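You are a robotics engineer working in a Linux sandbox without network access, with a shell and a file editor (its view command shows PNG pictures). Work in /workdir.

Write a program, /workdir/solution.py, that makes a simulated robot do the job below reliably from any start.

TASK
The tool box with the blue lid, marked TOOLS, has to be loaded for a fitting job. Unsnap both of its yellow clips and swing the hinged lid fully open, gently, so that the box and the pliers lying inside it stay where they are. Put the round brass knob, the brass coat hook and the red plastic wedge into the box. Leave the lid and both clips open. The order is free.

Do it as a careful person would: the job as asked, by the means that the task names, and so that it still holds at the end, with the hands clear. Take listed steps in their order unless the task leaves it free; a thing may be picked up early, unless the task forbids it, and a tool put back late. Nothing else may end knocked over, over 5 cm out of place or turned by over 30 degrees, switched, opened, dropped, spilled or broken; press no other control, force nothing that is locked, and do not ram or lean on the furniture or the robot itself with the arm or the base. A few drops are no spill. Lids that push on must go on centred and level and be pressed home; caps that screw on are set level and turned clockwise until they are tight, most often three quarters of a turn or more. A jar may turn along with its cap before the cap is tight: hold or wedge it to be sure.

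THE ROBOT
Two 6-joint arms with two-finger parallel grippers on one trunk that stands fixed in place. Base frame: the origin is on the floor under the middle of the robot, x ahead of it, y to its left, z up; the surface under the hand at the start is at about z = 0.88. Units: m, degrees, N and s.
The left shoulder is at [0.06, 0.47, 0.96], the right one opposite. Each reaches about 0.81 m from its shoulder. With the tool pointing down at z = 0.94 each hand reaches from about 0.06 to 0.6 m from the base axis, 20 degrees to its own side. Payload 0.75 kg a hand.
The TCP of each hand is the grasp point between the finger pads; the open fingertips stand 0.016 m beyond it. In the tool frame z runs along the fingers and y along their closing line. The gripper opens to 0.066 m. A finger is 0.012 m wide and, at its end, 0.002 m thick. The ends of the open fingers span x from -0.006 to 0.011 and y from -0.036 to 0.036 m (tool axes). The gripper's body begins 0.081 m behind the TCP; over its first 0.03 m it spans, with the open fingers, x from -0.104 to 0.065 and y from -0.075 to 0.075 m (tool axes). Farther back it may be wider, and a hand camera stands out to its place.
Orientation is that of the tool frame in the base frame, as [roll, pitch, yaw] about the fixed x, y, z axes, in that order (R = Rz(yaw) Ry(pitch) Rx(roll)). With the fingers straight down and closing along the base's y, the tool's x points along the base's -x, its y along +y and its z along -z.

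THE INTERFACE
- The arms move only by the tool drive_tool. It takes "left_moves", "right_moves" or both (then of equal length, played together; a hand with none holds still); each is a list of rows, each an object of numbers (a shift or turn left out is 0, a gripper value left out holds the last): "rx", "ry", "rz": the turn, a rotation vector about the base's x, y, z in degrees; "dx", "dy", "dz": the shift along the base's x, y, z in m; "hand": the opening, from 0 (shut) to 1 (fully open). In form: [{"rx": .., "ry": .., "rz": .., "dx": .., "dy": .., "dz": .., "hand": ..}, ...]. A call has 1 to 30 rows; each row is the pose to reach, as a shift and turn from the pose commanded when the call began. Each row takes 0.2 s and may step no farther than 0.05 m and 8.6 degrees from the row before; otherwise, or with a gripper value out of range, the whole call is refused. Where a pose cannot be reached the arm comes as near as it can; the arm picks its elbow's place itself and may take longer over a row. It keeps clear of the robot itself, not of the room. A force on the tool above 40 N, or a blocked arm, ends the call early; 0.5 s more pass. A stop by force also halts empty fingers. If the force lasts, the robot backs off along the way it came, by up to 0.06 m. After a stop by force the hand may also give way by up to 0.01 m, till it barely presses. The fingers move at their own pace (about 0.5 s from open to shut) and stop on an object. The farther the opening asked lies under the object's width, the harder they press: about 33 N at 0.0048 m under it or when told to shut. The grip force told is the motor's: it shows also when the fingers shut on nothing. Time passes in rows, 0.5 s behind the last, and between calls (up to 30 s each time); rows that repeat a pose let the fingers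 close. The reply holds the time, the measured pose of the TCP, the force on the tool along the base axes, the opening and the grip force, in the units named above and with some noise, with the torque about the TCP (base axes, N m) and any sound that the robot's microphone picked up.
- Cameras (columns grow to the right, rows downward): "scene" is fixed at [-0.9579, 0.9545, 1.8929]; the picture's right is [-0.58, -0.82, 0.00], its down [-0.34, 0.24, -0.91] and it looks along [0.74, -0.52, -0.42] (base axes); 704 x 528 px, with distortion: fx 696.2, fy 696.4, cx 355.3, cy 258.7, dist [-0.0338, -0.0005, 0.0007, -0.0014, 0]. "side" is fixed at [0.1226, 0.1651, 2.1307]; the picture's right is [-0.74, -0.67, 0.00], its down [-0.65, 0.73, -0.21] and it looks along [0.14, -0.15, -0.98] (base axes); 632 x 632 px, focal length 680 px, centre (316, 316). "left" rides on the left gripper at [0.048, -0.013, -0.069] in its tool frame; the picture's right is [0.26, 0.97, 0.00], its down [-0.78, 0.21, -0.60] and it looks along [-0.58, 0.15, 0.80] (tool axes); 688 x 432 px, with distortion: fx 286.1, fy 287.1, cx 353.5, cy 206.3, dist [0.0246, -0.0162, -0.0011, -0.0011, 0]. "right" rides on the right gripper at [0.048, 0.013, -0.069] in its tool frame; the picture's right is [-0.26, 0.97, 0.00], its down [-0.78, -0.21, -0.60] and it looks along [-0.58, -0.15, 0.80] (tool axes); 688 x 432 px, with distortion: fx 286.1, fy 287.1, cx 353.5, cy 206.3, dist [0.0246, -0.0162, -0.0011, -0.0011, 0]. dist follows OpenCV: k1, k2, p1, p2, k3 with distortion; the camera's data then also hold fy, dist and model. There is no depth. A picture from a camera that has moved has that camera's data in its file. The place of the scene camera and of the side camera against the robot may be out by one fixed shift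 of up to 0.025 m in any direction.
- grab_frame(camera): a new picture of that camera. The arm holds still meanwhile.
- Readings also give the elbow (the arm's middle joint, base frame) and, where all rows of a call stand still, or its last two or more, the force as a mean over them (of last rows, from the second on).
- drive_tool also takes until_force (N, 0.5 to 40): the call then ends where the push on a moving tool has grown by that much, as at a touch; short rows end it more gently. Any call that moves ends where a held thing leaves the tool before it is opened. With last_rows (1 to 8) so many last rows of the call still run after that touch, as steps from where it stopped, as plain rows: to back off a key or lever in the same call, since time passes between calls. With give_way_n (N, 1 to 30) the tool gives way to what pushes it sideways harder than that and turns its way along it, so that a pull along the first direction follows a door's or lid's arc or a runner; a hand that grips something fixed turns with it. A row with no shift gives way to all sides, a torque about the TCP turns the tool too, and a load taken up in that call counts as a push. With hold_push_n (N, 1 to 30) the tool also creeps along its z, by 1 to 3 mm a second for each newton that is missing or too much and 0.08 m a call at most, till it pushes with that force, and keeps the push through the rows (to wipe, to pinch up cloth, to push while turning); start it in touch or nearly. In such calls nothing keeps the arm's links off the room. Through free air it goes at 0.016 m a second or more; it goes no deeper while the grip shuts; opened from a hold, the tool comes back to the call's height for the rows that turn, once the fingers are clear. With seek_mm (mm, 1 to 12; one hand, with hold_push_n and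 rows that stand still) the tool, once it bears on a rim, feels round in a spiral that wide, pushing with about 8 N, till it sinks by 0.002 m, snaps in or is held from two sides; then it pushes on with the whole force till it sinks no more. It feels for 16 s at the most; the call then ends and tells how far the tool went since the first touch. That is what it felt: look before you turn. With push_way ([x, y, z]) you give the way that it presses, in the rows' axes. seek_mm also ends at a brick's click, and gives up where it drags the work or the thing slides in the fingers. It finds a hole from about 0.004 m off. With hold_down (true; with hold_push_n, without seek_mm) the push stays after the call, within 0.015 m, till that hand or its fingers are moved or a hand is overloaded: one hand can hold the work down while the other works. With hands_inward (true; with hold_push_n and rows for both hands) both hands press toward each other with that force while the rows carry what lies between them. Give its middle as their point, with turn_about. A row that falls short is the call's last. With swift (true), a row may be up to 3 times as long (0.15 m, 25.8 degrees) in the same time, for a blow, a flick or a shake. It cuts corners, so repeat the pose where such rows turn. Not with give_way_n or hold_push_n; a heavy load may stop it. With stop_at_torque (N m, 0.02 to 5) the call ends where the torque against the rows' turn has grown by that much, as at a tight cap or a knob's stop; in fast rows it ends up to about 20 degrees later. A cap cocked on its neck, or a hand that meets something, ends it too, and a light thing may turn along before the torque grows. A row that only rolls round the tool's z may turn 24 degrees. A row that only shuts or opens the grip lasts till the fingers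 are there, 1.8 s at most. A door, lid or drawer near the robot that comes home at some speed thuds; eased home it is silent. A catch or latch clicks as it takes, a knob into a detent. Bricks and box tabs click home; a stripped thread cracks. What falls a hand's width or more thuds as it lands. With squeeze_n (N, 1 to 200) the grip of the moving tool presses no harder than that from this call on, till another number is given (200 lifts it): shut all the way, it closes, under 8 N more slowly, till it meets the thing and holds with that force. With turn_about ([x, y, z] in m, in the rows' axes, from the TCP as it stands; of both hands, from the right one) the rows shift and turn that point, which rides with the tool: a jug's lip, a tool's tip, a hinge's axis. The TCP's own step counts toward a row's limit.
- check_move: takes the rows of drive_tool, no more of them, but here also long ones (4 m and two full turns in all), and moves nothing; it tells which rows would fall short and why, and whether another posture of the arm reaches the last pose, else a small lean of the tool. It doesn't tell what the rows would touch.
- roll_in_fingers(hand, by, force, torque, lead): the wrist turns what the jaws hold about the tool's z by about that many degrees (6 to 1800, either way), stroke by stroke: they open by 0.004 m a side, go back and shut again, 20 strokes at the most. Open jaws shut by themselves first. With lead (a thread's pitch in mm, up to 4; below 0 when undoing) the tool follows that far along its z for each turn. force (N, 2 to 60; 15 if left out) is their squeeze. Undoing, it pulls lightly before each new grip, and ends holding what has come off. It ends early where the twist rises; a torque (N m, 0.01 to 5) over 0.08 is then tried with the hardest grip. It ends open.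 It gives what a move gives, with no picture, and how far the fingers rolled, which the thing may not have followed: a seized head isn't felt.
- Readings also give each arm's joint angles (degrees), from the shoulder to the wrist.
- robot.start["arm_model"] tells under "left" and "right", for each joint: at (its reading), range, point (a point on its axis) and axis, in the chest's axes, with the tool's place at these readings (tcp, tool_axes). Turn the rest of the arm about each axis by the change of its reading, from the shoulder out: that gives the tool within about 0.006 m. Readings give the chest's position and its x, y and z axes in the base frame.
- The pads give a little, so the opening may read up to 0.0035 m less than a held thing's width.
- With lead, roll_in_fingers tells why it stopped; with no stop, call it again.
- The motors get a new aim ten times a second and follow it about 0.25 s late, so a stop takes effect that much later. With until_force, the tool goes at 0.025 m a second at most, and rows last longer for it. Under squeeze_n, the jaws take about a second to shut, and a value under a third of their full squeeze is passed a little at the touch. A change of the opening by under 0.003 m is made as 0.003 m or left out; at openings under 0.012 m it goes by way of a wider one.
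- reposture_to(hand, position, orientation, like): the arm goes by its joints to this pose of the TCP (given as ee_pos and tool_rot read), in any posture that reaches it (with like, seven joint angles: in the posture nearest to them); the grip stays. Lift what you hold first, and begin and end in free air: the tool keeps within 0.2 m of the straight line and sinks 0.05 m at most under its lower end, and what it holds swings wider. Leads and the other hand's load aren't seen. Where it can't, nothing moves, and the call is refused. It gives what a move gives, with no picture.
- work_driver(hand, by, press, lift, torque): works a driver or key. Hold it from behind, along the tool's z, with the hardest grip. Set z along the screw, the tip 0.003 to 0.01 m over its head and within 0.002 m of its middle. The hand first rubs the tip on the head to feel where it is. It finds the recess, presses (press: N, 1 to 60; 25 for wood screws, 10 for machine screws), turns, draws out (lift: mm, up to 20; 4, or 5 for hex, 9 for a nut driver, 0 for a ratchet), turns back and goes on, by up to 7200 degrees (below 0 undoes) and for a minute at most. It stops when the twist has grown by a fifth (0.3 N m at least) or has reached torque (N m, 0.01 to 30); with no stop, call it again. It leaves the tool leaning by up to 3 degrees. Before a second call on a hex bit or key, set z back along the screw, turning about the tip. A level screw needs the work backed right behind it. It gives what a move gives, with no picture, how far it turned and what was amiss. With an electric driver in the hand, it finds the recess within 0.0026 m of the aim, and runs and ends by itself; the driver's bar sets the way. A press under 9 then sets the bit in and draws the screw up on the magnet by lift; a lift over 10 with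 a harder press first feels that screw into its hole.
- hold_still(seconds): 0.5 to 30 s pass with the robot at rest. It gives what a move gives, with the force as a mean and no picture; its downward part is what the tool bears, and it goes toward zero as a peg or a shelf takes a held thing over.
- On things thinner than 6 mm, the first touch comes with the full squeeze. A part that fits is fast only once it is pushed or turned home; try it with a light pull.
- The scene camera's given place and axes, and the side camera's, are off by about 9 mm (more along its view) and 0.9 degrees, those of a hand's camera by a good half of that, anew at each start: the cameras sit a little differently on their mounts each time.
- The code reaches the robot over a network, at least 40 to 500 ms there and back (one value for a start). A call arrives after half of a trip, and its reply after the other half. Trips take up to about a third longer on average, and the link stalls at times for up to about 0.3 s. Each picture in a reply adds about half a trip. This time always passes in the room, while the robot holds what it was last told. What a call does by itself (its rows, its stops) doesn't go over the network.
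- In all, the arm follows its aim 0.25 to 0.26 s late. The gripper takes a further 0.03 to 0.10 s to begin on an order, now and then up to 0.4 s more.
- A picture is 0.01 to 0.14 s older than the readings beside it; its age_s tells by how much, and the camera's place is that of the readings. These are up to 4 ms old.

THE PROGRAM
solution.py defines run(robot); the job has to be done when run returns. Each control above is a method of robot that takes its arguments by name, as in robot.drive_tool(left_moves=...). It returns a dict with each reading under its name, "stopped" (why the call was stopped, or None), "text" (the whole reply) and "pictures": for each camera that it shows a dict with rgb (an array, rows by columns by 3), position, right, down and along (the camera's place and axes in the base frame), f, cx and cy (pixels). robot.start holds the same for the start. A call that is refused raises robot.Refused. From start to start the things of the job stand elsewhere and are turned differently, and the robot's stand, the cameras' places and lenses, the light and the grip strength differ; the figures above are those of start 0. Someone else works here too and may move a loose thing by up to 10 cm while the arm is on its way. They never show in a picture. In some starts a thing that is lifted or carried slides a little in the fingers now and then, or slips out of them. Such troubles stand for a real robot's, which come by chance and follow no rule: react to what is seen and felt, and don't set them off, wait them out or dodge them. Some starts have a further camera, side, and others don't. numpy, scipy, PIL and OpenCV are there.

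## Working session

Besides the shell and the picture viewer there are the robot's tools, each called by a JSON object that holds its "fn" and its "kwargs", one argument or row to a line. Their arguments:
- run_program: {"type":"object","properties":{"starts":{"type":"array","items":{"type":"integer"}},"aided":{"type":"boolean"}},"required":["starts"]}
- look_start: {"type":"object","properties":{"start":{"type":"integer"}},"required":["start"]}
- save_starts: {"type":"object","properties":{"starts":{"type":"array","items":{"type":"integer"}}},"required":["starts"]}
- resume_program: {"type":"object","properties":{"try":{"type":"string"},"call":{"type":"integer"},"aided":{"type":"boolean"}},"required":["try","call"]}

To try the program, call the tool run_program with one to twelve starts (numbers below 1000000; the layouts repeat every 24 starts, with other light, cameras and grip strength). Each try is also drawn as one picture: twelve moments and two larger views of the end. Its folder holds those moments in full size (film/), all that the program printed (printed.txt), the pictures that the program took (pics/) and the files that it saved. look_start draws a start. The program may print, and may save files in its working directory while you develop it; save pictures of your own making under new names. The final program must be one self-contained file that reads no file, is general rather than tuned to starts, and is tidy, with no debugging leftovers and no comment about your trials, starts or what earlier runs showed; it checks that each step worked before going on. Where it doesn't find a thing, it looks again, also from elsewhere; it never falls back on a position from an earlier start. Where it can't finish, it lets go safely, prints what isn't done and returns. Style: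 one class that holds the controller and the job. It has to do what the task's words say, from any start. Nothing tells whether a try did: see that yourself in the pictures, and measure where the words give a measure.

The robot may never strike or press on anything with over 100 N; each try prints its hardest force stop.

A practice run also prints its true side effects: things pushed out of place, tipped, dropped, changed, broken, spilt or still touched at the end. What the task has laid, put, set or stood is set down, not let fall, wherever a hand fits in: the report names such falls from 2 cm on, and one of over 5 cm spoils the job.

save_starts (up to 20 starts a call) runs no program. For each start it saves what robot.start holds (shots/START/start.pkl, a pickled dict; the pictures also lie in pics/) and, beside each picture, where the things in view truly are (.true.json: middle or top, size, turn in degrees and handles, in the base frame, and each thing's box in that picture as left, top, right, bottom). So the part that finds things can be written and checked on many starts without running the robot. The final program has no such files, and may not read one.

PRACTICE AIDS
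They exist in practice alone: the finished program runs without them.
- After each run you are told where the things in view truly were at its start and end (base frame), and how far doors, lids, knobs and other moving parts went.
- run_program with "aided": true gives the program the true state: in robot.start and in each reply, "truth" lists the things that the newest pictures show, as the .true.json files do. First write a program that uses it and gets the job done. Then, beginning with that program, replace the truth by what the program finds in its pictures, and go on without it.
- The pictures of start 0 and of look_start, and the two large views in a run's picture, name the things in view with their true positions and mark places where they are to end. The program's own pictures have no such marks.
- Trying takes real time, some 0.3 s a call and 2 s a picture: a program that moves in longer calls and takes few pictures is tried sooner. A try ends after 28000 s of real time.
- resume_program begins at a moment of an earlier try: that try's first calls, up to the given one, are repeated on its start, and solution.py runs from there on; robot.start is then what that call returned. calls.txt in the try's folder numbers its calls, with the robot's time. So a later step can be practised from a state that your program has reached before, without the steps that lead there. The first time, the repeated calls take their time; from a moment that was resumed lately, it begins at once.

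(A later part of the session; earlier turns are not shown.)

```bash
cd /workdir; cat src/a_head.py src/a_things.py src/b_arm.py
```

```text
"""Opens the tool box with the blue lid and sets the knob, the coat hook and the wedge into it.

Lengths are in metres and angles in radians, in the robot's base frame. The box's own frame has
its origin on the bench under its middle, x toward the hinge and y along the hinge.
"""
import itertools

import cv2
import numpy as np
from scipy.sparse.csgraph import dijkstra
from scipy.spatial.transform import Rotation

DEG = np.pi / 180
X, Y, Z = np.eye(3)
HANDS = ("left", "right")
BENCH = 0.88
LOAD = ("wedge", "coat hook", "knob")
# The last stretch toward a thing, what each finger opens to let go of it, and the opening that lifts the lid.
APPROACH, RELEASE, LID_OPENING = 0.045, 0.006, 0.03
# A plan's price is counted as handy up to the first of these, and rules it out from the second on.
HANDY, BARRED = 2.5, 100.0

# The arms. A posture is six joint angles, counted the same way round on both arms.
UPPER_ARM = np.array([0.06, 0.0, 0.3])
FOREARM, WRIST_TO_TCP, TIP, FULL_OPENING = 0.3, 0.1997, 0.016, 0.066
WRIST_TO_TOOL, DOWN = np.array([Z, Y, -X]), np.array([-X, Y, -Z])
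LOWEST = np.array([-170, -98, 16, -165, 14, -168]) * DEG
HIGHEST = np.array([170, 66, 160, 165, 120, 168]) * DEG
MIRROR = {"left": np.ones(6), "right": np.array([-1, 1, 1, -1, 1, -1])}
REST = np.array([0, -19, 91, 0, 109, 0]) * DEG
SURVEY = np.array([
    [90, -60, 130, -75, 90, -90], [40, -25, 85, -60, 110, -95], [10, -15, 65, -60, 110, -60],
    [-25, -20, 105, -70, 35, -75], [-55, -20, 105, 5, 30, -65], [-65, 0, 85, 55, 80, -95],
    [-60, 0, 50, 15, 95, -60], [-55, -30, 100, 30, 90, 10], [-85, -10, 100, 85, 90, 90]]) * DEG
# What a joint trails its order by: against the way that it turns, and by the arm's weight.
FRICTION = np.array([0.2, 0.65, 0.4, 0.25, 0.05, 0.1]) * DEG
SAG, SAG_BY_REACH = np.array([0, 0, -0.3, 0, 0, 0]) * DEG, np.array([0, -1.6, 0, 0, 0, 0]) * DEG
# Likely size of an arm's errors: six joint zeros, then the shift and turn of its camera's mount.
ERROR_SPREAD = np.r_[np.array([0.6, 0.6, 0.6, 2.5, 2.5, 2.5]) * DEG, [0.006] * 3, [0.6 * DEG] * 3]
# The gripper as spheres (x, y, z, radius) in the tool frame; a finger's y counts from its pad.
FINGER = np.array([[x, 0.001 + 0.22 * back, TIP - back, 0.001 + 0.22 * back]
                   for back in (0.001, 0.008, 0.016, 0.027, 0.04, 0.058, 0.078) for x in (-0.005, 0.007)])
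PALM = np.array([[x, y, -0.096, 0.016] for x in (-0.01, 0.01) for y in np.linspace(-0.06, 0.06, 7)]
                + [[0.046, y, -0.078, 0.019] for y in (-0.014, 0.014)] + [[0.03, 0, -0.098, 0.022]]
                + [[-0.083, y, -0.106, 0.026] for y in (-0.008, 0.008)] + [[-0.05, 0, -0.112, 0.026]]
                + [[0, 0, z, 0.036] for z in (-0.125, -0.15, -0.175)])

# The tool box.
HALF_DEPTH, HALF_LENGTH, HEIGHT, WALL = 0.1, 0.1925, 0.16, 0.005
HINGE = np.array([0.104, 0.0, HEIGHT])
LID_RADIUS, LID_THICKNESS, LID_OPEN = 0.208, 0.016, 100 * DEG
TAB_RADIUS, TAB_STEP = 0.229, 0.009
CLIP_PIVOT, CLIP_OPEN, FIN_FRONT = np.array([-0.116, 0.12, 0.12]), 90 * DEG, -0.139


def unit(vector):
    return vector / np.linalg.norm(vector, axis=-1, keepdims=True)


def turn(axis, angle):
    """Rotation matrices about the x (0), y (1) or z (2) axis."""
    i, j = (axis + 1) % 3, (axis + 2) % 3
    matrix = np.zeros(np.shape(angle) + (3, 3))
    matrix[..., axis, axis] = 1
    matrix[..., i, i] = matrix[..., j, j] = np.cos(angle)
    matrix[..., j, i], matrix[..., i, j] = np.sin(angle), -np.sin(angle)
    return matrix


def frame(z, x):
    """The axes with z as given and x as near as can be to the given one."""
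    z = unit(z)
    y = unit(np.cross(z, x))
    return np.stack([np.cross(y, z), y, z], axis=-1)


def flip(matrix):
    return np.swapaxes(matrix, -1, -2)


def apply(matrix, vector):
    return (matrix @ np.asarray(vector)[..., None])[..., 0]


def grid(*ranges):
    return np.array(list(itertools.product(*ranges)), float)


def block(low, high, origin=np.zeros(3), axes=np.eye(3)):
    """A cuboid (middle, axes, half sizes) from two corners given in some frame."""
    low, high = np.array(low, float), np.array(high, float)
    return origin + axes @ (low + high) / 2, axes, abs(high - low) / 2


def distance_to(blocks, points):
    """The signed distance from each point to the nearest of the cuboids."""
    nearest = np.full(points.shape[:-1], np.inf)
    for middle, axes, half in blocks:
        x, y, z = np.moveaxis(abs((points - middle) @ axes) - half, -1, 0)
        outside = np.sqrt(np.maximum(x, 0) ** 2 + np.maximum(y, 0) ** 2 + np.maximum(z, 0) ** 2)
        nearest = np.minimum(nearest, outside + np.minimum(np.maximum(np.maximum(x, y), z), 0))
    return nearest



def price(*concerns):
    """Concerns run from 0 (none) to 1 (the most allowed); any beyond that makes the price exceed BARRED."""
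    concerns = np.maximum(np.broadcast_arrays(*concerns), 0)
    return (concerns ** 2).sum(0) + BARRED * (concerns.max(0) > 1)


def corners(cuboid, margin=0.0):
    middle, axes, half = cuboid
    return middle + grid(*[(-1, 1)] * 3) * (half + margin) @ axes.T


def lathe(*profile):
    """The convex parts of a round body, from (radius, height) along its axis."""
    rings = [turn(2, np.arange(12) * 30 * DEG) @ [radius, 0, height] for radius, height in profile]
    return [np.vstack(pair) for pair in zip(rings, rings[1:])]


def bent_rod(radius, *bends):
    ball = radius * unit(np.delete(grid(*[(-1, 0, 1)] * 3), 13, axis=0))
    return [np.vstack([a + ball, b + ball]) for a, b in zip(bends, bends[1:])]


def resting(parts, axis=0, degrees=0):
    """The parts turned over and set on the ground."""
    parts = [part @ turn(axis, degrees * DEG).T for part in parts]
    return [part - Z * np.vstack(parts)[:, 2].min() for part in parts]


# Shapes are lists of convex parts.
LID = [block([0.002 - LID_RADIUS, -0.194, 0.001], [0, 0.194, LID_THICKNESS]),
       block([-TAB_RADIUS, -0.039, TAB_STEP], [-LID_RADIUS, 0.039, LID_THICKNESS])]
CLIP = [block([-0.003, -0.0075, -0.035], [0.003, 0.0075, 0.057]), block([-0.023, -0.003, -0.03], [0, 0.003, 0.025])]
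CUP = lathe((0.04, 0), (0.05, 0.08))
KNOB = lathe((0.0125, 0), (0.0145, 0.004), (0.005, 0.0135), (0.0045, 0.022), (0.0085, 0.025))
HOOK = [corners(block([-0.0265, -0.0255, 0], [0.0315, -0.0225, 0.016]))] + bent_rod(
    0.0045, (0.0075, -0.022, 0.007), (-0.018, -0.003, 0.005), (-0.023, 0.0085, 0.005),
    (-0.018, 0.0145, 0.0045), (0, 0.0155, 0.0045))
WEDGE = [np.array([[x, y, z] for y in (-0.021, 0.021)
                   for x, z in ((-0.045, 0), (-0.045, 0.015), (0.045, 0.002), (0.045, 0))])]
PLIERS = [np.array([[0.02, -0.013, 0], [0.087, 0.013, 0.016]])] + [part for side in (1, -1) for part in bent_rod(
    0.0065, (-0.08, side * 0.021, 0.0065), (-0.03, side * 0.0205, 0.0065), (0.012, side * 0.014, 0.0065))]
# Each thing's colour and the ways it can lie, each with its grasp, which closes along y: x, y and height of
# the contact, height of the fingertips, width, whether it is round seen from above, and its height there.
THINGS = {
    "wedge": ("red", [(WEDGE, (-0.012, 0, 0.006, 0.0005, 0.042, False, 0.01)),
                      (resting(WEDGE, 0, 90), (-0.02, -0.006, 0.03, 0.02, 0.012, False, 0.042))]),
    "coat hook": ("brass", [(HOOK, (-0.008, -0.003, 0.006, 0.0, 0.045, False, 0.007)),
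                            (resting(HOOK, 0, 172), (-0.008, 0.002, 0.006, 0.0, 0.045, False, 0.007)),
                            (resting(HOOK, 0, 94), (-0.012, -0.006, 0.04, 0.022, 0.009, False, 0.045))]),
    "knob": ("brass", [(KNOB, (0, 0, 0.024, 0.012, 0.018, True, 0.024)),
                       (resting(KNOB, 1, 106), (0.004, 0, 0.014, 0.003, 0.03, False, 0.028)),
                       (resting(KNOB, 1, 180), (0, 0, 0.02, 0.008, 0.03, True, 0.024))]),
    "pliers": ("red", [(PLIERS, None)])}
# A colour passes tests on log(red / green) and log(blue / green) against white: weights, threshold, softness.
COLOURS = {"blue": [(-1, 1, 0.35, 0.15)], "red": [(1, 0.5, 0.45, 0.2)],
           "yellow": [(-1.4, -1, 0.45, 0.2), (1, 0, 0.0, 0.05)], "brass": [(-1.4, -1, 0.14, 0.07), (1, 0, -0.03, 0.05)]}

class ToolBoxJob:
    """The controller and the job. A step that cannot be carried out raises RuntimeError."""

    def __init__(self, robot):
        self.robot = robot
        self.state = robot.start
        self.random = np.random.default_rng(0)
        chest = np.array(self.state["chest position"])
        self.shoulder = {hand: chest + self.state["arm_model"][hand]["point"][1] for hand in HANDS}
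        self.error = {hand: np.zeros(12) for hand in HANDS}
        self.aim = {hand: self.motors(hand) for hand in HANDS}
        self.target = dict(self.aim)
        self.lean = {hand: np.zeros(6) for hand in HANDS}
        self.trim = {hand: np.zeros(6) for hand in HANDS}
        self.load = {hand: np.zeros((0, 4)) for hand in HANDS}
        self.white = {}
        self.wall = None
        self.box = None
        self.lid = 0.0
        self.clips = {1: 0.0, -1: 0.0}
        self.cups = []
        self.found = {}
        self.held = None

    # ---------------------------------------------------------------- kinematics

    def forward(self, hand, posture):
        """TCP, tool axes, elbow and wrist for one posture or an array of them."""
        q = np.moveaxis(posture, -1, 0)
        upper = turn(2, q[0]) @ turn(1, q[1])
        fore = upper @ turn(1, q[2] - np.pi / 2)
        axes = fore @ turn(0, q[3]) @ turn(1, q[4]) @ turn(0, q[5]) @ WRIST_TO_TOOL
        elbow = self.shoulder[hand] + upper @ UPPER_ARM
        wrist = elbow + FOREARM * fore[..., 0]
        return wrist + WRIST_TO_TCP * axes[..., 2], axes, elbow, wrist

    def inverse(self, hand, tcp, axes):
        """The postures for tool poses; for a pose out of reach the arm is left stretched."""
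        x, y, z = np.moveaxis(tcp - WRIST_TO_TCP * axes[..., 2] - self.shoulder[hand], -1, 0)
        out, upper = np.hypot(x, y), np.linalg.norm(UPPER_ARM)
        span = np.hypot(out, z)
        bend = np.arccos(np.clip((upper ** 2 + span ** 2 - FOREARM ** 2) / (2 * upper * span), -1, 1))
        swing, lift = np.arctan2(y, x), np.arctan2(out, z) - bend - np.arctan2(UPPER_ARM[0], UPPER_ARM[2])
        elbow = turn(1, lift) @ UPPER_ARM
        pitch = np.arctan2(elbow[..., 2] - z, out - elbow[..., 0])
        m = flip(turn(2, swing) @ turn(1, pitch)) @ axes @ WRIST_TO_TOOL.T
        return np.stack([swing, lift, pitch - lift + np.pi / 2, np.arctan2(m[..., 1, 0], -m[..., 2, 0]),
                         np.arccos(np.clip(m[..., 0, 0], -1, 1)), np.arctan2(m[..., 0, 1], m[..., 0, 2])], -1)

    @staticmethod
    def slack(posture):
        """How far postures keep from the joint limits and from folding the hand onto the forearm."""
        limits = np.minimum(posture - LOWEST, HIGHEST - posture).min(-1)
        return np.minimum(limits, np.maximum(140 * DEG - abs(posture[..., 5]), 90 * DEG - posture[..., 4]))

    def motors(self, hand):
        axes = Rotation.from_euler("xyz", self.state[hand + "_tool_rot"], degrees=True).as_matrix()
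        return self.inverse(hand, np.array(self.state[hand + "_ee_pos"]), axes)

    def posture(self, hand):
        return self.motors(hand) + self.error[hand][:6]

    def pose(self, hand):
        return self.forward(hand, self.posture(hand))[:2]

    def width(self, hand):
        return self.state[hand + "_width"]

    # ---------------------------------------------------------------- room to move

    def box_frame(self, box=None):
        x, y, yaw = self.box if box is None else box
        return np.array([x, y, BENCH]), turn(2, yaw)

    def lid_frame(self, angle, box=None):
        origin, axes = self.box_frame(box)
        return origin + axes @ HINGE, axes @ turn(1, angle)

    def box_blocks(self, lid=True, clips=True):
        place = self.box_frame()
        blocks = []
        for side in (1, -1):
            blocks += [
                block([side * (HALF_DEPTH - WALL), -HALF_LENGTH, 0], [side * HALF_DEPTH, HALF_LENGTH, HEIGHT], *place),
                block([-HALF_DEPTH, side * (HALF_LENGTH - WALL), 0], [HALF_DEPTH, side * HALF_LENGTH, HEIGHT], *place),
                block([-0.055, side * HALF_LENGTH, 0.105], [0.055, side * 0.246, 0.119], *place)]
            if clips:
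                top, outer = (0.13, 0.178) if self.clips[side] > 75 * DEG else (0.178, 0.178)
                blocks.append(block([FIN_FRONT, side * 0.085, 0.085], [-HALF_DEPTH, side * outer, top], *place))
        if lid:
            place = self.lid_frame(self.lid)
            blocks += [block([-LID_RADIUS, -0.196, 0], [0, 0.196, LID_THICKNESS], *place),
                       block([-TAB_RADIUS, -0.04, TAB_STEP], [-LID_RADIUS, 0.04, LID_THICKNESS], *place)]
        return blocks

    def room_blocks(self, without=None):
        """The drawer fronts, the robot's own stand and whatever is on the bench beside the box."""
        blocks = [block([self.wall, -2, 0], [2, 2, 2]), block([-0.3, -0.04, 0], [-0.08, 0.04, 2])]
        blocks += [block([-0.14, -0.09, -0.2], [0.08, 0.09, 0.02], self.shoulder[hand]) for hand in HANDS]
        for x, y in self.cups:
            blocks += [block([-0.05, -0.029, 0], [0.05, 0.029, 0.08], np.array([x, y, BENCH]), turn(2, angle * DEG))
                       for angle in (0, 60, 120)]
        return blocks + [cuboid for name in self.found if name != without for cuboid in self.thing_blocks(name)]

    def clearance(self, hand, postures, blocks, opening=FULL_OPENING, load=None, tips_down=False):
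        """The least gap to the blocks and the bench in each posture; tips_down lets the tips touch the bench."""
        finger = FINGER + [0, opening / 2, 0, 0]
        spheres = np.vstack([PALM, finger, finger * [1, -1, 1, 1], self.load[hand] if load is None else load])
        tcp, axes, elbow, wrist = self.forward(hand, postures)
        forearm = wrist[:, None] + (elbow - wrist)[:, None] * np.linspace(0, 1, 7)[:, None]
        centres = np.concatenate([forearm, tcp[:, None] + spheres[:, :3] @ flip(axes)], axis=1)
        radii = np.r_[np.full(7, 0.04), spheres[:, 3]]
        height = (centres[..., 2] - radii - BENCH)[:, :7 + len(PALM) if tips_down else None]
        return np.minimum((distance_to(blocks, centres) - radii).min(1), height.min(1))

    def route(self, hand, goal):
        """Postures that lead from the present one to the goal, well clear of everything."""
        blocks, start = self.room_blocks() + self.box_blocks(), self.posture(hand)
        ends = np.array([start, goal])
        end_gaps, end_slack = self.clearance(hand, ends, blocks, self.width(hand)), min(self.slack(ends).min(), 0)
        end_tcps, end_axes = self.forward(hand, ends)[:2]

        def free(a, b):
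            path = np.linspace(a, b, 3 + int(abs(b - a).max() / (2 * DEG)))
            away = np.linalg.norm(self.forward(hand, path)[0][:, None] - end_tcps, axis=2)
            needed = np.minimum((end_gaps - 0.25 * abs(end_gaps) - 0.002 + 0.2 * away).min(1), 0.035)
            return (self.slack(path).min() >= end_slack - 1e-6
                    and (self.clearance(hand, path, blocks, self.width(hand)) >= needed).all())

        if free(start, goal):
            return [goal]
        shifts = grid((0, -0.04, -0.09), (0,), (0, 0.05, 0.1, 0.16, 0.22))[1:, None]
        raised = self.inverse(hand, end_tcps + shifts, end_axes).reshape(-1, 6)
        hindmost = end_tcps[:, 0].min() - 0.01 if len(self.load[hand]) else -np.inf
        for spread in (15 * DEG, 30 * DEG):
            strewn = start + (goal - start) * self.random.random((250, 1)) + self.random.normal(0, spread, (250, 6))
            nodes = np.vstack([raised, REST, strewn])
            nodes = nodes[self.forward(hand, nodes)[0][:, 0] > hindmost]
            nodes = nodes[(self.slack(nodes) > 0) & (self.clearance(hand, nodes, blocks, self.width(hand)) > 0.02)]
            nodes = np.vstack([ends, nodes[:70]])
            cost = 0.3 + np.linalg.norm((nodes[:, None] - nodes) * [2, 2, 2, 1, 1, 0.5], axis=2)
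            checked = {}
            while True:
                before = dijkstra(cost, indices=1, return_predecessors=True)[1]
                if before[0] < 0:
                    break
                chain = [0]
                while chain[-1] != 1:
                    chain.append(before[chain[-1]])
                for i, j in zip(chain, chain[1:]):
                    if (i, j) not in checked:
                        checked[i, j] = checked[j, i] = free(nodes[i], nodes[j])
                    if not checked[i, j]:
                        cost[i, j] = cost[j, i] = 0
                        break
                else:
                    return list(nodes[chain[1:]])
        raise RuntimeError(f"the {hand} arm has no free way")

    # ---------------------------------------------------------------- moving

    def orders(self, hand, path):
        """Motor postures that bring the soft, sticky joints along a path, in twenty steps to each leg."""
        legs = zip([self.target[hand], *path], path)
        postures = np.vstack([self.target[hand]] + [np.linspace(a, b, 21)[1:] for a, b in legs])
        leans = [self.lean[hand]]
        for change in np.diff(postures, axis=0):
            leans.append(np.clip(leans[-1] + change / (0.15 * DEG), -1, 1))
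        reach = np.linalg.norm((self.forward(hand, postures)[3] - self.shoulder[hand])[:, :2], axis=1)
        motors = postures - self.error[hand][:6] + FRICTION * leans + SAG + reach[:, None] * SAG_BY_REACH
        self.target[hand], self.lean[hand] = postures[-1], leans[-1]
        return np.vstack([self.aim[hand], motors[1:]])

    def drive(self, paths, opening=None, step=0.035):
        """Moves one hand or both through postures."""
        orders, effort = {hand: self.orders(hand, path) for hand, path in paths.items()}, 1e-6
        for hand, motors in orders.items():
            tcp, axes = self.forward(hand, motors)[:2]
            turned = Rotation.from_matrix(axes[1:] @ flip(axes[:-1])).magnitude()
            effort = np.maximum(effort, np.max([np.linalg.norm(np.diff(tcp, axis=0), axis=1) / step, turned / (7 * DEG),
                                                abs(np.diff(motors, axis=0)).max(1) / (9 * DEG)], axis=0))
        clock = np.r_[0, np.cumsum(effort)]
        ticks = np.linspace(0, clock[-1], int(np.ceil(clock[-1])) + 1)[1:]
        grip = {} if opening is None else {"hand": float(np.clip(opening / FULL_OPENING, 0, 1))}
        for part in np.array_split(ticks, int(np.ceil(len(ticks) / 25))):
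            moves = {}
            for hand, motors in orders.items():
                rows = np.stack([np.interp(part, clock, joint) for joint in motors.T], axis=1)
                tcp, axes = self.forward(hand, np.vstack([self.aim[hand], rows]))[:2]
                values = np.c_[tcp - tcp[0], Rotation.from_matrix(axes @ axes[0].T).as_rotvec(degrees=True)][1:]
                moves[hand + "_moves"] = [dict(zip(("dx", "dy", "dz", "rx", "ry", "rz"), row), **grip)
                                          for row in values.tolist()]
                self.aim[hand] = rows[-1]
            self.state = self.robot.drive_tool(**moves)
            if self.state["stopped"]:
                for hand in paths:
                    self.aim[hand], self.target[hand] = self.motors(hand), self.posture(hand)
                raise RuntimeError(f"a move was stopped ({self.state['stopped']})")

    def grip(self, hand, opening):
        self.drive({hand: [self.target[hand]]}, opening)
        return self.width(hand)

    def park(self, hand):
        if abs(self.target[hand] - REST).max() > 1 * DEG:
            self.drive({hand: self.route(hand, REST)})

    def travel(self, hand, goal):
        """Moves a hand through free air, with the other one out of its way."""
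        self.park(HANDS[hand == "left"])
        self.trim[hand] = np.zeros(6)
        self.drive({hand: self.route(hand, goal)})

    def settle(self, hand, tcp, axes, within=0.0015):
        """Takes up what the soft joints have left between the tool and a pose in free air."""
        goal = self.inverse(hand, tcp, axes)
        for _ in range(3):
            if np.linalg.norm(self.pose(hand)[0] - tcp) < within:
                break
            self.trim[hand] = np.clip(self.target[hand] - self.posture(hand), -2.5 * DEG, 2.5 * DEG)
            self.drive({hand: [goal + self.trim[hand]]})

    def slide(self, hand, tcp, axes, step=0.012):
        """Moves the tool along a straight line."""
        start, start_axes = self.forward(hand, self.target[hand] - self.trim[hand])[:2]
        share = np.linspace(0, 1, 7)[1:, None]
        between = Rotation.from_rotvec(share * Rotation.from_matrix(axes @ start_axes.T).as_rotvec()).as_matrix()
        path = self.inverse(hand, start + share * (tcp - start), between @ start_axes)
        self.drive({hand: path + self.trim[hand]}, step=step)


    def back_off(self, hand):
        """Draws the tool back along itself, as far as that gains it room."""
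        tcp, axes = self.pose(hand)
        path = self.inverse(hand, tcp - np.linspace(0, 0.2, 11)[:, None] * axes[:, 2], axes)
        path = path[:max(1, np.cumprod(self.slack(path) > 0).sum())]
        gaps = self.clearance(hand, path, self.room_blocks() + self.box_blocks(), self.width(hand))
        self.trim[hand] = np.zeros(6)
        self.drive({hand: path[:np.minimum(gaps, 0.025).argmax() + 1]}, step=0.015)
```

```bash
cd /workdir; cat src/f_job.py dev/rec2.py
```

```text
    # ---------------------------------------------------------------- the box

    def inspect_clip(self, hand, side):
        """Looks at a clip, notes its angle and corrects the place of the box."""
        for distance in (0.15, 0.15, 0.25):
            origin, axes = self.box_frame()
            view = self.look(origin + axes @ [-0.135, side * 0.11, 0.145], axes @ [0.7, 0, -1], distance, [hand])
            if view and self.find_box([view], side):
                return
        raise RuntimeError("a clip could not be seen")

    def open_clip(self, side):
        """Takes a clip by its fin and turns it until its bar is off the lid."""
        hand = HANDS[side < 0]
        self.inspect_clip(hand, side)
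        for _ in range(3):
            if self.clips[side] > CLIP_OPEN - 10 * DEG:
                return
            origin, axes = self.box_frame()
            tcp, back = origin + axes @ [FIN_FRONT + 0.001, side * CLIP_PIVOT[1], CLIP_PIVOT[2]], -axes[:, 0]
            start = self.clips[side] if self.clips[side] > 8 * DEG else 0
            tools = axes @ turn(0, -side * np.linspace(start, CLIP_OPEN + 10 * DEG, 11)) @ frame(X, Z)
            self.travel(hand, self.inverse(hand, tcp + APPROACH * back, tools[0]))
            self.grip(hand, 0.035)
            for gap in (APPROACH, 0.012):
                self.slide(hand, tcp + gap * back, tools[0])
                self.settle(hand, tcp + gap * back, tools[0])
            self.slide(hand, tcp, tools[0])
            if 0.002 < self.grip(hand, 0) < 0.011:
                self.drive({hand: self.inverse(hand, tcp, tools[1:]) + self.trim[hand]})
                self.clips[side], tools = CLIP_OPEN, tools[::-1]
            self.grip(hand, 0.035)
            self.slide(hand, tcp + 0.06 * back, tools[0])
            self.grip(hand, FULL_OPENING)
            self.inspect_clip(hand, side)
        if self.clips[side] <= CLIP_OPEN - 10 * DEG:
            raise RuntimeError(f"the {hand} clip did not open")

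    def inspect_lid(self, hand):
        for distance in (0.2, 0.2, 0.3):
            origin, axes = self.box_frame()
            view = self.look(origin + axes @ [0, 0, 0.24], axes @ [1, 0, -0.5], distance, [hand])
            maps = self.evidence([view] if view else [], "blue")
            angle = self.best_angle(maps, self.lid_parts)
            if self.agreement(maps, self.lid_parts(angle), 5000) > 0.6:
                self.lid = angle
                return
        raise RuntimeError("the lid could not be seen")

    def lifting_pose(self, angle, tool, gap=None):
        """The TCP with which the upper fingertip bears under the lid's tab; a gap keeps it off the tab."""
        radius = 0.2165 + 0.006 * np.clip((angle / DEG - 55) / 20, 0, 1)
        depth = min(TAB_STEP, LID_OPENING * np.cos(angle)) if gap is None else -gap
        origin, axes = self.lid_frame(angle)
        return origin + axes @ [-radius, 0, depth] - TIP * tool[:, 2] - (LID_OPENING / 2 + 0.001) * Z

    def open_lid(self):
        """Raises the lid on a fingertip and eases it back against its stop, or against the drawers if they come first."""
        hand = HANDS[self.box[1] < 0]
        for attempt in range(4):
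            origin, axes = self.lid_frame(0)
            top = min(LID_OPEN, 90.7 * DEG + np.arcsin(min((self.wall - origin[0] - LID_THICKNESS) / TAB_RADIUS, 1)))
            if self.lid > top - 4 * DEG:
                return
            if attempt == 3:
                raise RuntimeError("the lid did not stay open")
            start = self.lid if self.lid > 6 * DEG else 0
            tool, back = axes @ frame(X, Y if hand == "left" else -Y), -axes[:, 0]
            tcp = self.lifting_pose(start, tool, gap=0.005)
            self.travel(hand, self.inverse(hand, tcp + APPROACH * back, tool))
            self.grip(hand, LID_OPENING)
            for gap in (APPROACH, 0):
                self.slide(hand, tcp + gap * back, tool)
                self.settle(hand, tcp + gap * back, tool)
            angles = np.r_[np.arange(start + 5 * DEG, top - 12 * DEG, 6 * DEG), top - 10 * DEG]
            self.trim[hand] = np.zeros(6)
            self.drive({hand: [self.inverse(hand, self.lifting_pose(angle, tool), tool) for angle in angles]}, step=0.012)
            self.slide(hand, self.lifting_pose(top, tool), tool, step=0.004)
            self.lid = top
            self.slide(hand, self.lifting_pose(top, tool) + 0.06 * back + 0.005 * Z, tool)
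            self.grip(hand, FULL_OPENING)
            self.inspect_lid(hand)

    # ---------------------------------------------------------------- the things

    def hold_pose(self, name, hold, back=0.0):
        origin, axes = self.thing_frame(self.found[name][1])
        return origin + axes @ (hold["tcp"] - back * hold["axes"][:, 2]), axes @ hold["axes"]

    def take(self, name, hold):
        """Comes down on a thing, watching it, and grasps it or presses on it."""
        hand = hold["hand"]
        self.travel(hand, self.inverse(hand, *self.hold_pose(name, hold, APPROACH)))
        for back in (APPROACH, 0.018):
            self.slide(hand, *self.hold_pose(name, hold, back))
            self.settle(hand, *self.hold_pose(name, hold, back))
            if not self.track(hand, name):
                raise RuntimeError(f"the {name} is no longer where it was")
            if not hold["width"]:
                self.grip(hand, 0)
                self.slide(hand, *self.hold_pose(name, hold), step=0.008)
                return
        self.slide(hand, *self.hold_pose(name, hold), step=0.006)
        if abs(self.grip(hand, 0) - hold["width"]) > 0.006:
            raise RuntimeError(f"the {name} was not grasped well")
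        self.held = name, hold
        self.load[hand] = np.c_[hold["load"], np.full(len(hold["load"]), 0.001)]

    def check_grasp(self):
        name, hold = self.held
        if self.width(hold["hand"]) < 0.003:
            raise RuntimeError(f"the {name} slipped from the fingers")

    def release(self, name, hold):
        """Opens the fingers just enough, and notes where the thing then lies."""
        hand = hold["hand"]
        tcp, tool = self.pose(hand)
        axes = tool @ hold["axes"].T
        self.found[name] = self.found[name][0], np.r_[(tcp - axes @ hold["tcp"])[:2], np.arctan2(axes[1, 0], axes[0, 0])]
        self.held, self.load[hand] = None, np.zeros((0, 4))
        self.grip(hand, self.width(hand) + 2 * RELEASE)

    def shift(self, name, plan):
        """Moves a thing over the bench, just clear of it or drawn along under the fingertips."""
        hold, hand = plan["hold"], plan["hold"]["hand"]
        self.take(name, hold)
        tcps = plan["tcps"] + self.hold_pose(name, hold)[0] - plan["tcps"][0] + Z * (0.012 if hold["width"] else -0.006)
        self.drive({hand: self.inverse(hand, tcps, plan["axes"]) + self.trim[hand]}, step=0.01)
        if hold["width"]:
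            self.slide(hand, tcps[-1] - 0.011 * Z, plan["axes"][-1], step=0.005)
        self.release(name, hold)
        self.slide(hand, tcps[-1] - APPROACH * plan["axes"][-1][:, 2], plan["axes"][-1])
        self.grip(hand, FULL_OPENING)

    def put_in(self, name, plan):
        """Carries a thing into the box and sets it down; tells whether it is then seen to lie there."""
        hold, hand, tcps, tools = plan["hold"], plan["hold"]["hand"], plan["tcps"], plan["axes"]
        path = self.inverse(hand, tcps, tools)
        self.take(name, hold)
        self.slide(hand, *self.hold_pose(name, hold, APPROACH))
        self.check_grasp()
        self.travel(hand, path[-1])
        self.settle(hand, tcps[-1], tools[-1], within=0.003)
        self.check_grasp()
        self.drive({hand: path[-2:0:-1] + self.trim[hand]}, step=0.015)
        near = tcps[0] + 0.3 * (tcps[1] - tcps[0])
        self.slide(hand, near, tools[0])
        self.settle(hand, near, tools[0])
        self.slide(hand, tcps[0], tools[0], step=0.005)
        self.release(name, hold)
        self.drive({hand: path[1:] + self.trim[hand]}, step=0.015)
        self.grip(hand, FULL_OPENING)
        return self.track(hand, name)

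    def let_go(self):
        """After a failed step: sets down what is still held, where it was taken, and gets the hands clear."""
        if self.held:
            name, hold = self.held
            hand = hold["hand"]
            if self.width(hand) > 0.003:
                self.back_off(hand)
                self.travel(hand, self.inverse(hand, *self.hold_pose(name, hold, APPROACH)))
                self.slide(hand, *self.hold_pose(name, hold, 0.002), step=0.008)
            self.release(name, hold)
        for hand in HANDS:
            if abs(self.target[hand] - REST).max() > 1 * DEG:
                self.grip(hand, self.width(hand) + 2 * RELEASE)
                self.back_off(hand)
                self.grip(hand, FULL_OPENING)

    def stow(self, name):
        """Gets a thing into the box; one that lies awkwardly is first shifted on the bench."""
        shifts = 0
        for _ in range(9):
            self.locate(name)
            if self.in_box(self.found[name][1]):
                return
            plan = min((self.landing(name, self.holds(hand, name)) for hand in HANDS), key=lambda plan: plan["price"])
            detour = self.shifting(name) if plan["price"] > HANDY and shifts < 4 else plan
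            try:
                if detour["price"] < plan["price"] - 0.5:
                    shifts += 1
                    self.shift(name, detour)
                elif plan["price"] < BARRED and self.put_in(name, plan):
                    return
            except RuntimeError as trouble:
                print(f"Trying again, as {trouble}.")
                self.let_go()
        raise RuntimeError(f"the {name} could not be set down in it")

    # ---------------------------------------------------------------- the job

    def get_bearings(self):
        views = self.survey()
        if not self.find_box(views):
            raise RuntimeError("the tool box was not found")
        self.find_cups(views)
        for name in LOAD:
            if name not in self.found:
                self.locate(name, self.peaks(self.thing_evidence(views, name), BENCH + 0.008, 0.04, 3))

    def run(self):
        self.get_bearings()
        self.open_clip(1)
        self.open_clip(-1)
        self.open_lid()
        self.locate("pliers", [self.box[:2]])
        for name in sorted(LOAD, key=lambda name: (self.found[name][1][1] - self.box[1]) * self.box[1] > 0):
            self.stow(name)
        for hand in HANDS:
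            self.park(hand)


import pickle,time,traceback
np.set_printoptions(precision=4, suppress=True, linewidth=200)
NM={'wedge':'levelling wedge','coat hook':'coat hook','knob':'cabinet knob','pliers':'pliers'}
class Dev(ToolBoxJob):
    def __init__(s,robot):
        ToolBoxJob.__init__(s,robot); s.nv=0; s.tags=['']; s.truth={}; s.note(robot.start); s.f=open('log.txt','w'); s.report=None; s.calls=0
    def log(s,*a): print('%6.1f'%s.state['time_s'],*a,file=s.f,flush=True)
    def note(s,r):
        for t in r.get('truth',[]): s.truth[t['name']]=t
    def view(s,hand,picture=None):
        if picture is None:
            r=s.robot.grab_frame(camera=hand); s.note(r); picture=r['pictures'][hand]
        v=ToolBoxJob.view(s,hand,picture)
        d={k:x for k,x in v.items() if k in('hand','motors','lens','opening','mount','mount axes')}
        d.update(png=cv2.imencode('.png',v['rgb'])[1],tag=s.tags[-1],truth={k:t for k,t in s.truth.items() if 'drawer' not in k},error=s.error,wall=s.wall,box=s.box,lid=s.lid,clips=dict(s.clips),time=s.state['time_s'],cups=s.cups,found=dict(s.found),white=s.white)
        pickle.dump(d,open(f'view{s.nv:03d}.pkl','wb'))
        if s.nv>19: s.log('      view',s.nv,hand[0])
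        s.nv+=1
        return v
    def drive(s,paths,opening=None,**o):
        try: ToolBoxJob.drive(s,paths,opening,**o)
        finally:
            extra=[x for x in s.state['text'].split('\n') if x and not x.startswith(('left','right','chest','time'))]
            for h in paths:
                if s.nv>19:
                    p=s.pose(h)[0]; w=s.forward(h,s.target[h]-s.trim[h])[0]
                    s.log('      mv',h[0],s.tags[-1],p,'err',((p-w)*1000).round(1),'F',s.state[h+'_force'],'w',s.width(h),extra or '')
    def state_line(s):
        out=[]; T=s.truth
        def df(a,n): t=T[n]; d=np.array(a)-[*t['centre'][:2],(t['yaw']+90*(n=='tool box'))*DEG]; return np.r_[d[:2]*1000,(d[2]/DEG+180)%360-180].round(0).astype(int).tolist()
        if s.box is not None: out+=['box',s.box.round(3),df(s.box,'tool box') if 'tool box' in T else '']
        out+=['ang',[round(a/DEG) for a in(s.clips[1],s.clips[-1],s.lid)],[T['tool box '+n]['now'] for n in('left latch','right latch','lid') if 'tool box '+n in T]]
        for n,(r,p) in s.found.items(): out+=[n[:4],r,p[:2].round(3),df(p,NM[n]) if NM[n] in T else '']
        return ' '.join(map(str,out))
def wrap(name):
    f=getattr(ToolBoxJob,name)
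    def g(s,*a,**k):
        s.tags.append(name); t=time.process_time(); lab=[x for x in a if isinstance(x,(str,int))]
        try: r=f(s,*a,**k)
        except Exception as e: s.log(name,lab,'RAISED',repr(e)); s.tags.pop(); raise
        s.tags.pop()
        if isinstance(r,dict) and 'price' in r:
            if 'hold' in r: s.log(name,lab,'price %.2f'%r['price'],r['hold']['hand'],'hold %.2f tilt %d w %.3f'%(r['hold']['price'],round(r['hold']['tilt']/DEG),r['hold']['width']),(s.report[:2],(s.report[2:]/DEG).round()) if name=='landing' else r['end'],'%.1fs'%(time.process_time()-t))
        elif name in('track','recognise','find_box','calibrate'): s.log('  ',name,lab,r if name!='recognise' else len(r),str(s.report[:2] if name=='calibrate' else s.report).replace('np.float32','').replace('np.float64',''),s.state_line() if name=='track' else '')
        else: s.log(name,lab,r if isinstance(r,(bool,np.bool_)) else '',s.state_line())
        return r
    setattr(Dev,name,g)
for n in 'calibrate get_bearings find_box recognise track locate inspect_clip inspect_lid open_clip open_lid landing shifting take shift put_in let_go stow'.split(): wrap(n)
def run(robot):
    s=Dev(robot)
    try: s.run()
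    except Exception: print(traceback.format_exc()[-700:])
    print('t',s.state['time_s'],'views',s.nv,s.state_line())
```

```bash
cd /workdir; cat dev/exp1.py; grep -n "w 0.0[01]" runs/012_start4/log.txt; grep inspect_clip runs/012_start4/log.txt | grep box; sed -n 25,60p runs/012_start1/calls.txt | cut -c1-220; ls runs/012_start1 runs/012_start1/film
```

```text
    def outline(s,name):
        t=s.truth[name]; h=np.array(t['size'])/2
        return block(-h,h,np.array(t['centre']),turn(2,t['yaw']*DEG))
    def sync(s):
        t=s.truth['tool box']; s.box=np.array([*t['centre'][:2],(t['yaw']+90)*DEG])
def run(robot):
    s=Dev(robot); s.tag='survey'; V=s.survey()
    print('cal',s.report[:2],'wall',s.wall); print(s.report[2])
    for h in HANDS: e=s.error[h]; print(h,(e[:6]/DEG).round(2),(e[6:9]*1000).round(1),(e[9:]/DEG).round(2))
    s.sync(); s.cups=[s.truth[n]['centre'][:2] for n in('parts cup','screw cup') if n in s.truth]; s.found={n:1 for n in('coat hook','cabinet knob','levelling wedge')}
    for n,h in(('coat hook','left'),('cabinet knob','right'),('levelling wedge','right')):
        s.tag=n
        for way,d in (([0,0,-1],0.08),([1,0,-1],0.08),([0,-1 if h=='left' else 1,-1],0.1)):
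            v=s.look(h,np.array(s.truth[n]['centre']),np.array(way,float),d); s.say(h,v is not None)
    for h,side in(('left',1),('right',-1)):
        s.tag='clip'; o,A=s.box_frame()
        s.look(h,o+A@[-0.11,side*0.08,0.15],A@[1,0,-1],0.15); s.sync(); o,A=s.box_frame()
        tcp=o+A@[FIN_FRONT+0.001,side*0.12,0.12]; opts=[]
        for up in(1,-1):
            R=turn(2,s.box[2])@turn(0,-side*np.linspace(0,100,11)*DEG)@frame(X,up*Z)
            q=s.inverse(h,tcp,R); q0=s.inverse(h,tcp-0.045*A[:,0],R[[0,-1]]); Q=np.vstack([q0[:1],q,q0[1:]])
            opts.append((s.slack(Q).min()/DEG if abs(np.diff(Q,axis=0)).max()<1 else -99,s.clearance(h,Q,s.room_blocks()+s.box_blocks(clips=False),0.03).min(),up,R,Q))
        print([x[:3] for x in opts],(opts[0][4][[0,-1]]/DEG).round()); _,_,up,R,Q=max(opts,key=lambda x:x[0])
        s.grip(h,0.035); s.travel(h,Q[0]); s.settle(h,tcp-0.045*A[:,0],R[0]); s.view(h)
        s.slide(h,tcp-0.012*A[:,0],R[0]); s.say(h); s.settle(h,tcp-0.012*A[:,0],R[0]); s.slide(h,tcp,R[0]); s.say(h,tcp)
        s.grip(h,0); s.say(h); lead=s.trim[h]
        s.drive({h:list(Q[2:6]+lead)}); s.say(h,s.state[h+'_torque']); s.drive({h:list(Q[6:-1]+lead)}); s.say(h,s.state[h+'_torque'])
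        s.grip(h,0.035); s.slide(h,tcp-0.06*A[:,0],R[-1]); s.grip(h,1); s.view(h); s.clips[side]=CLIP_OPEN; s.say(h,s.tb())
        s.travel(h,REST)
    s.tag='lid'; h='left' if s.box[1]>0 else 'right'; side=1 if h=='left' else -1; o,A=s.box_frame()
    s.look(h,o+A@[-0.11,0,0.15],A@[1,0,-1],0.15); s.sync(); o,A=s.box_frame()
    W=0.03
    def at(a,yaw,up,r=None,d=None):
        H,L=s.lid_frame(a); R=turn(2,s.box[2]+yaw)@frame(X,up*Y)
        r=r or 0.2165+0.006*np.clip((a/DEG-55)/20,0,1); d=min(TAB_STEP,W*np.cos(a)) if d is None else d
        return H+L@[-r,0,d]-TIP*R[:,2]-(W/2+0.001)*Z,R
    opts=[]
    for yaw in (0,10,20,30,40):
        for up in(1,-1):
            P=[at(a*DEG,-side*yaw*DEG,up) for a in range(0,101,10)]; P=[(P[0][0]-0.05*A[:,0]-0.02*Z,P[0][1])]+P
            Q=np.array([s.inverse(h,*p) for p in P]); sl=s.slack(Q).min()/DEG if abs(np.diff(Q,axis=0)).max()<1 else -99
            c=s.clearance(h,Q,s.room_blocks()+s.box_blocks(lid=False),W).min(); opts.append((min(sl,20)-0.3*yaw+min(c,0.01)*3000,round(sl),round(float(c),3),yaw,up))
    print([x[1:] for x in opts]); _,_,_,yaw,up=max(opts); yaw*=-side*DEG; print('yaw',yaw/DEG,up)
    def polar():
        p,R=s.pose(h); H,L=s.lid_frame(0); d=(p+TIP*R[:,2]+(W/2+0.001)*Z-H)@L; r=np.hypot(d[0],d[2]); a=np.arctan2(d[2],-d[0]); return a-min(TAB_STEP,W*np.cos(a))/r,r
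    s.grip(h,W); p,R=at(0,yaw,up,d=-0.005); s.travel(h,s.inverse(h,p-0.045*A[:,0],R)); s.settle(h,p-0.045*A[:,0],R); s.slide(h,p,R); s.settle(h,p,R); s.say(h,polar())
    top=min(100,90+np.arcsin(np.clip((s.wall-s.lid_frame(0)[0][0]-0.016)/0.229,-1,1))/DEG); s.trim[h]*=0
    for a in (5,12,20,30,40,50,60,70,80,top-10,top-4,top):
        s.slide(h,*at(a*DEG,yaw,up)); b,r=polar()
        r_=s.robot.grab_frame(camera='scene') if a in(40,70,top) else None
        if r_: s.note(r_)
        s.say(h,a,round(b/DEG,1),round(r,4),s.tb() if r_ else '')
    p,R=s.pose(h); s.slide(h,p-0.06*A[:,0]+0.005*Z,R); s.lid=top*DEG; s.grip(h,1); s.view(h); s.say(h,s.tb())
    s.tag='inside'
    for hh,sd in((h,side),('left' if h=='right' else 'right',-side)):
        s.look(hh,o+[0,0,0.01],np.array([0.1,-sd*0.2,-1]),0.22); s.look(hh,o+A@[-0.0,0,0.15],A@[1,-sd*0.5,-0.7],0.22); s.travel(hh,REST)
    print(s.tb(),[(k,t['centre'],t['size'],t['yaw']) for k,t in s.truth.items() if 'plier' in k])
38:  73.6       mv l open_clip [0.2777 0.1949 0.9995] err [ 0.5  0.4 -0.5] F [-2.3, 5.5, -0.8] w 0.0173 
52:  91.3       mv l open_clip [0.2779 0.196  0.9993] err [ 1.2  0.7 -0.7] F [-3.3, -11.0, 0.4] w 0.0173 
67: 109.0       mv l open_clip [0.2766 0.197  1.0004] err [0.2 0.3 0.4] F [-1.5, 7.2, -0.4] w 0.0173 
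  62.6 inspect_clip ['left', 1]  box [0.417 0.076 0.011] [7, 3, 1] ang [0, 0, 0] [0.0, 0.0, -0.0] wedg 0 [ 0.446 -0.333] [3, 4, 2] knob 0 [ 0.359 -0.257] [1, 3, -29] coat 0 [0.333 0.359] [2, -1, 1]
  81.3 inspect_clip ['left', 1]  box [0.417 0.078 0.015] [7, 5, 1] ang [0, 0, 0] [0.0, 0.0, -0.0] wedg 0 [ 0.446 -0.333] [3, 4, 2] knob 0 [ 0.359 -0.257] [1, 3, -29] coat 0 [0.333 0.359] [2, -1, 1]
  98.6 inspect_clip ['left', 1]  box [0.416 0.079 0.013] [6, 5, 1] ang [0, 0, 0] [0.0, 0.0, -0.0] wedg 0 [ 0.446 -0.333] [3, 4, 2] knob 0 [ 0.359 -0.257] [1, 3, -29] coat 0 [0.333 0.359] [2, -1, 1]
 116.6 inspect_clip ['left', 1]  box [0.416 0.079 0.015] [6, 5, 1] ang [0, 0, 0] [0.0, 0.0, -0.0] wedg 0 [ 0.446 -0.333] [3, 4, 2] knob 0 [ 0.359 -0.257] [1, 3, -29] coat 0 [0.333 0.359] [2, -1, 1]
25 32.6 s drive_tool
26 32.7 s grab_frame
27 33.0 s grab_frame
28 36.3 s drive_tool
29 39.6 s drive_tool
30 46.2 s drive_tool
31 46.4 s grab_frame
32 48.7 s drive_tool
33 52.4 s drive_tool
34 52.5 s grab_frame
35 56.6 s drive_tool
36 59.9 s drive_tool
37 60.1 s grab_frame
38 63.8 s drive_tool
39 67.3 s drive_tool
40 67.5 s grab_frame
41 72.1 s drive_tool
42 73.2 s drive_tool
43 74.1 s drive_tool
44 74.9 s drive_tool
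45 76.2 s drive_tool
46 77.1 s drive_tool
47 78.0 s drive_tool
48 78.8 s drive_tool
49 79.9 s drive_tool
50 80.9 s drive_tool
51 82.0 s drive_tool
52 83.9 s drive_tool
53 84.9 s drive_tool
54 89.6 s drive_tool
55 89.8 s grab_frame
56 94.6 s drive_tool
57 95.7 s drive_tool
58 96.5 s drive_tool
59 97.4 s drive_tool
60 98.6 s drive_tool
runs/012_start1:
calls.txt
film
film.png
log.txt
pics
printed.txt
solution.py
view000.pkl
view001.pkl
view002.pkl
view003.pkl
view004.pkl
view005.pkl
view006.pkl
view007.pkl
view008.pkl
view009.pkl
view010.pkl
view011.pkl
view012.pkl
view013.pkl
view014.pkl
view015.pkl
view016.pkl
view017.pkl
view018.pkl
view019.pkl
view020.pkl
view021.pkl
view022.pkl
view023.pkl
view024.pkl
view025.pkl
view026.pkl

runs/012_start1/film:
00_0s.png
01_12s.png
02_24s.png
03_33s.png
04_46s.png
05_60s.png
06_73s.png
07_84s.png
08_96s.png
09_102s.png
10_116s.png
11_129s.png
```

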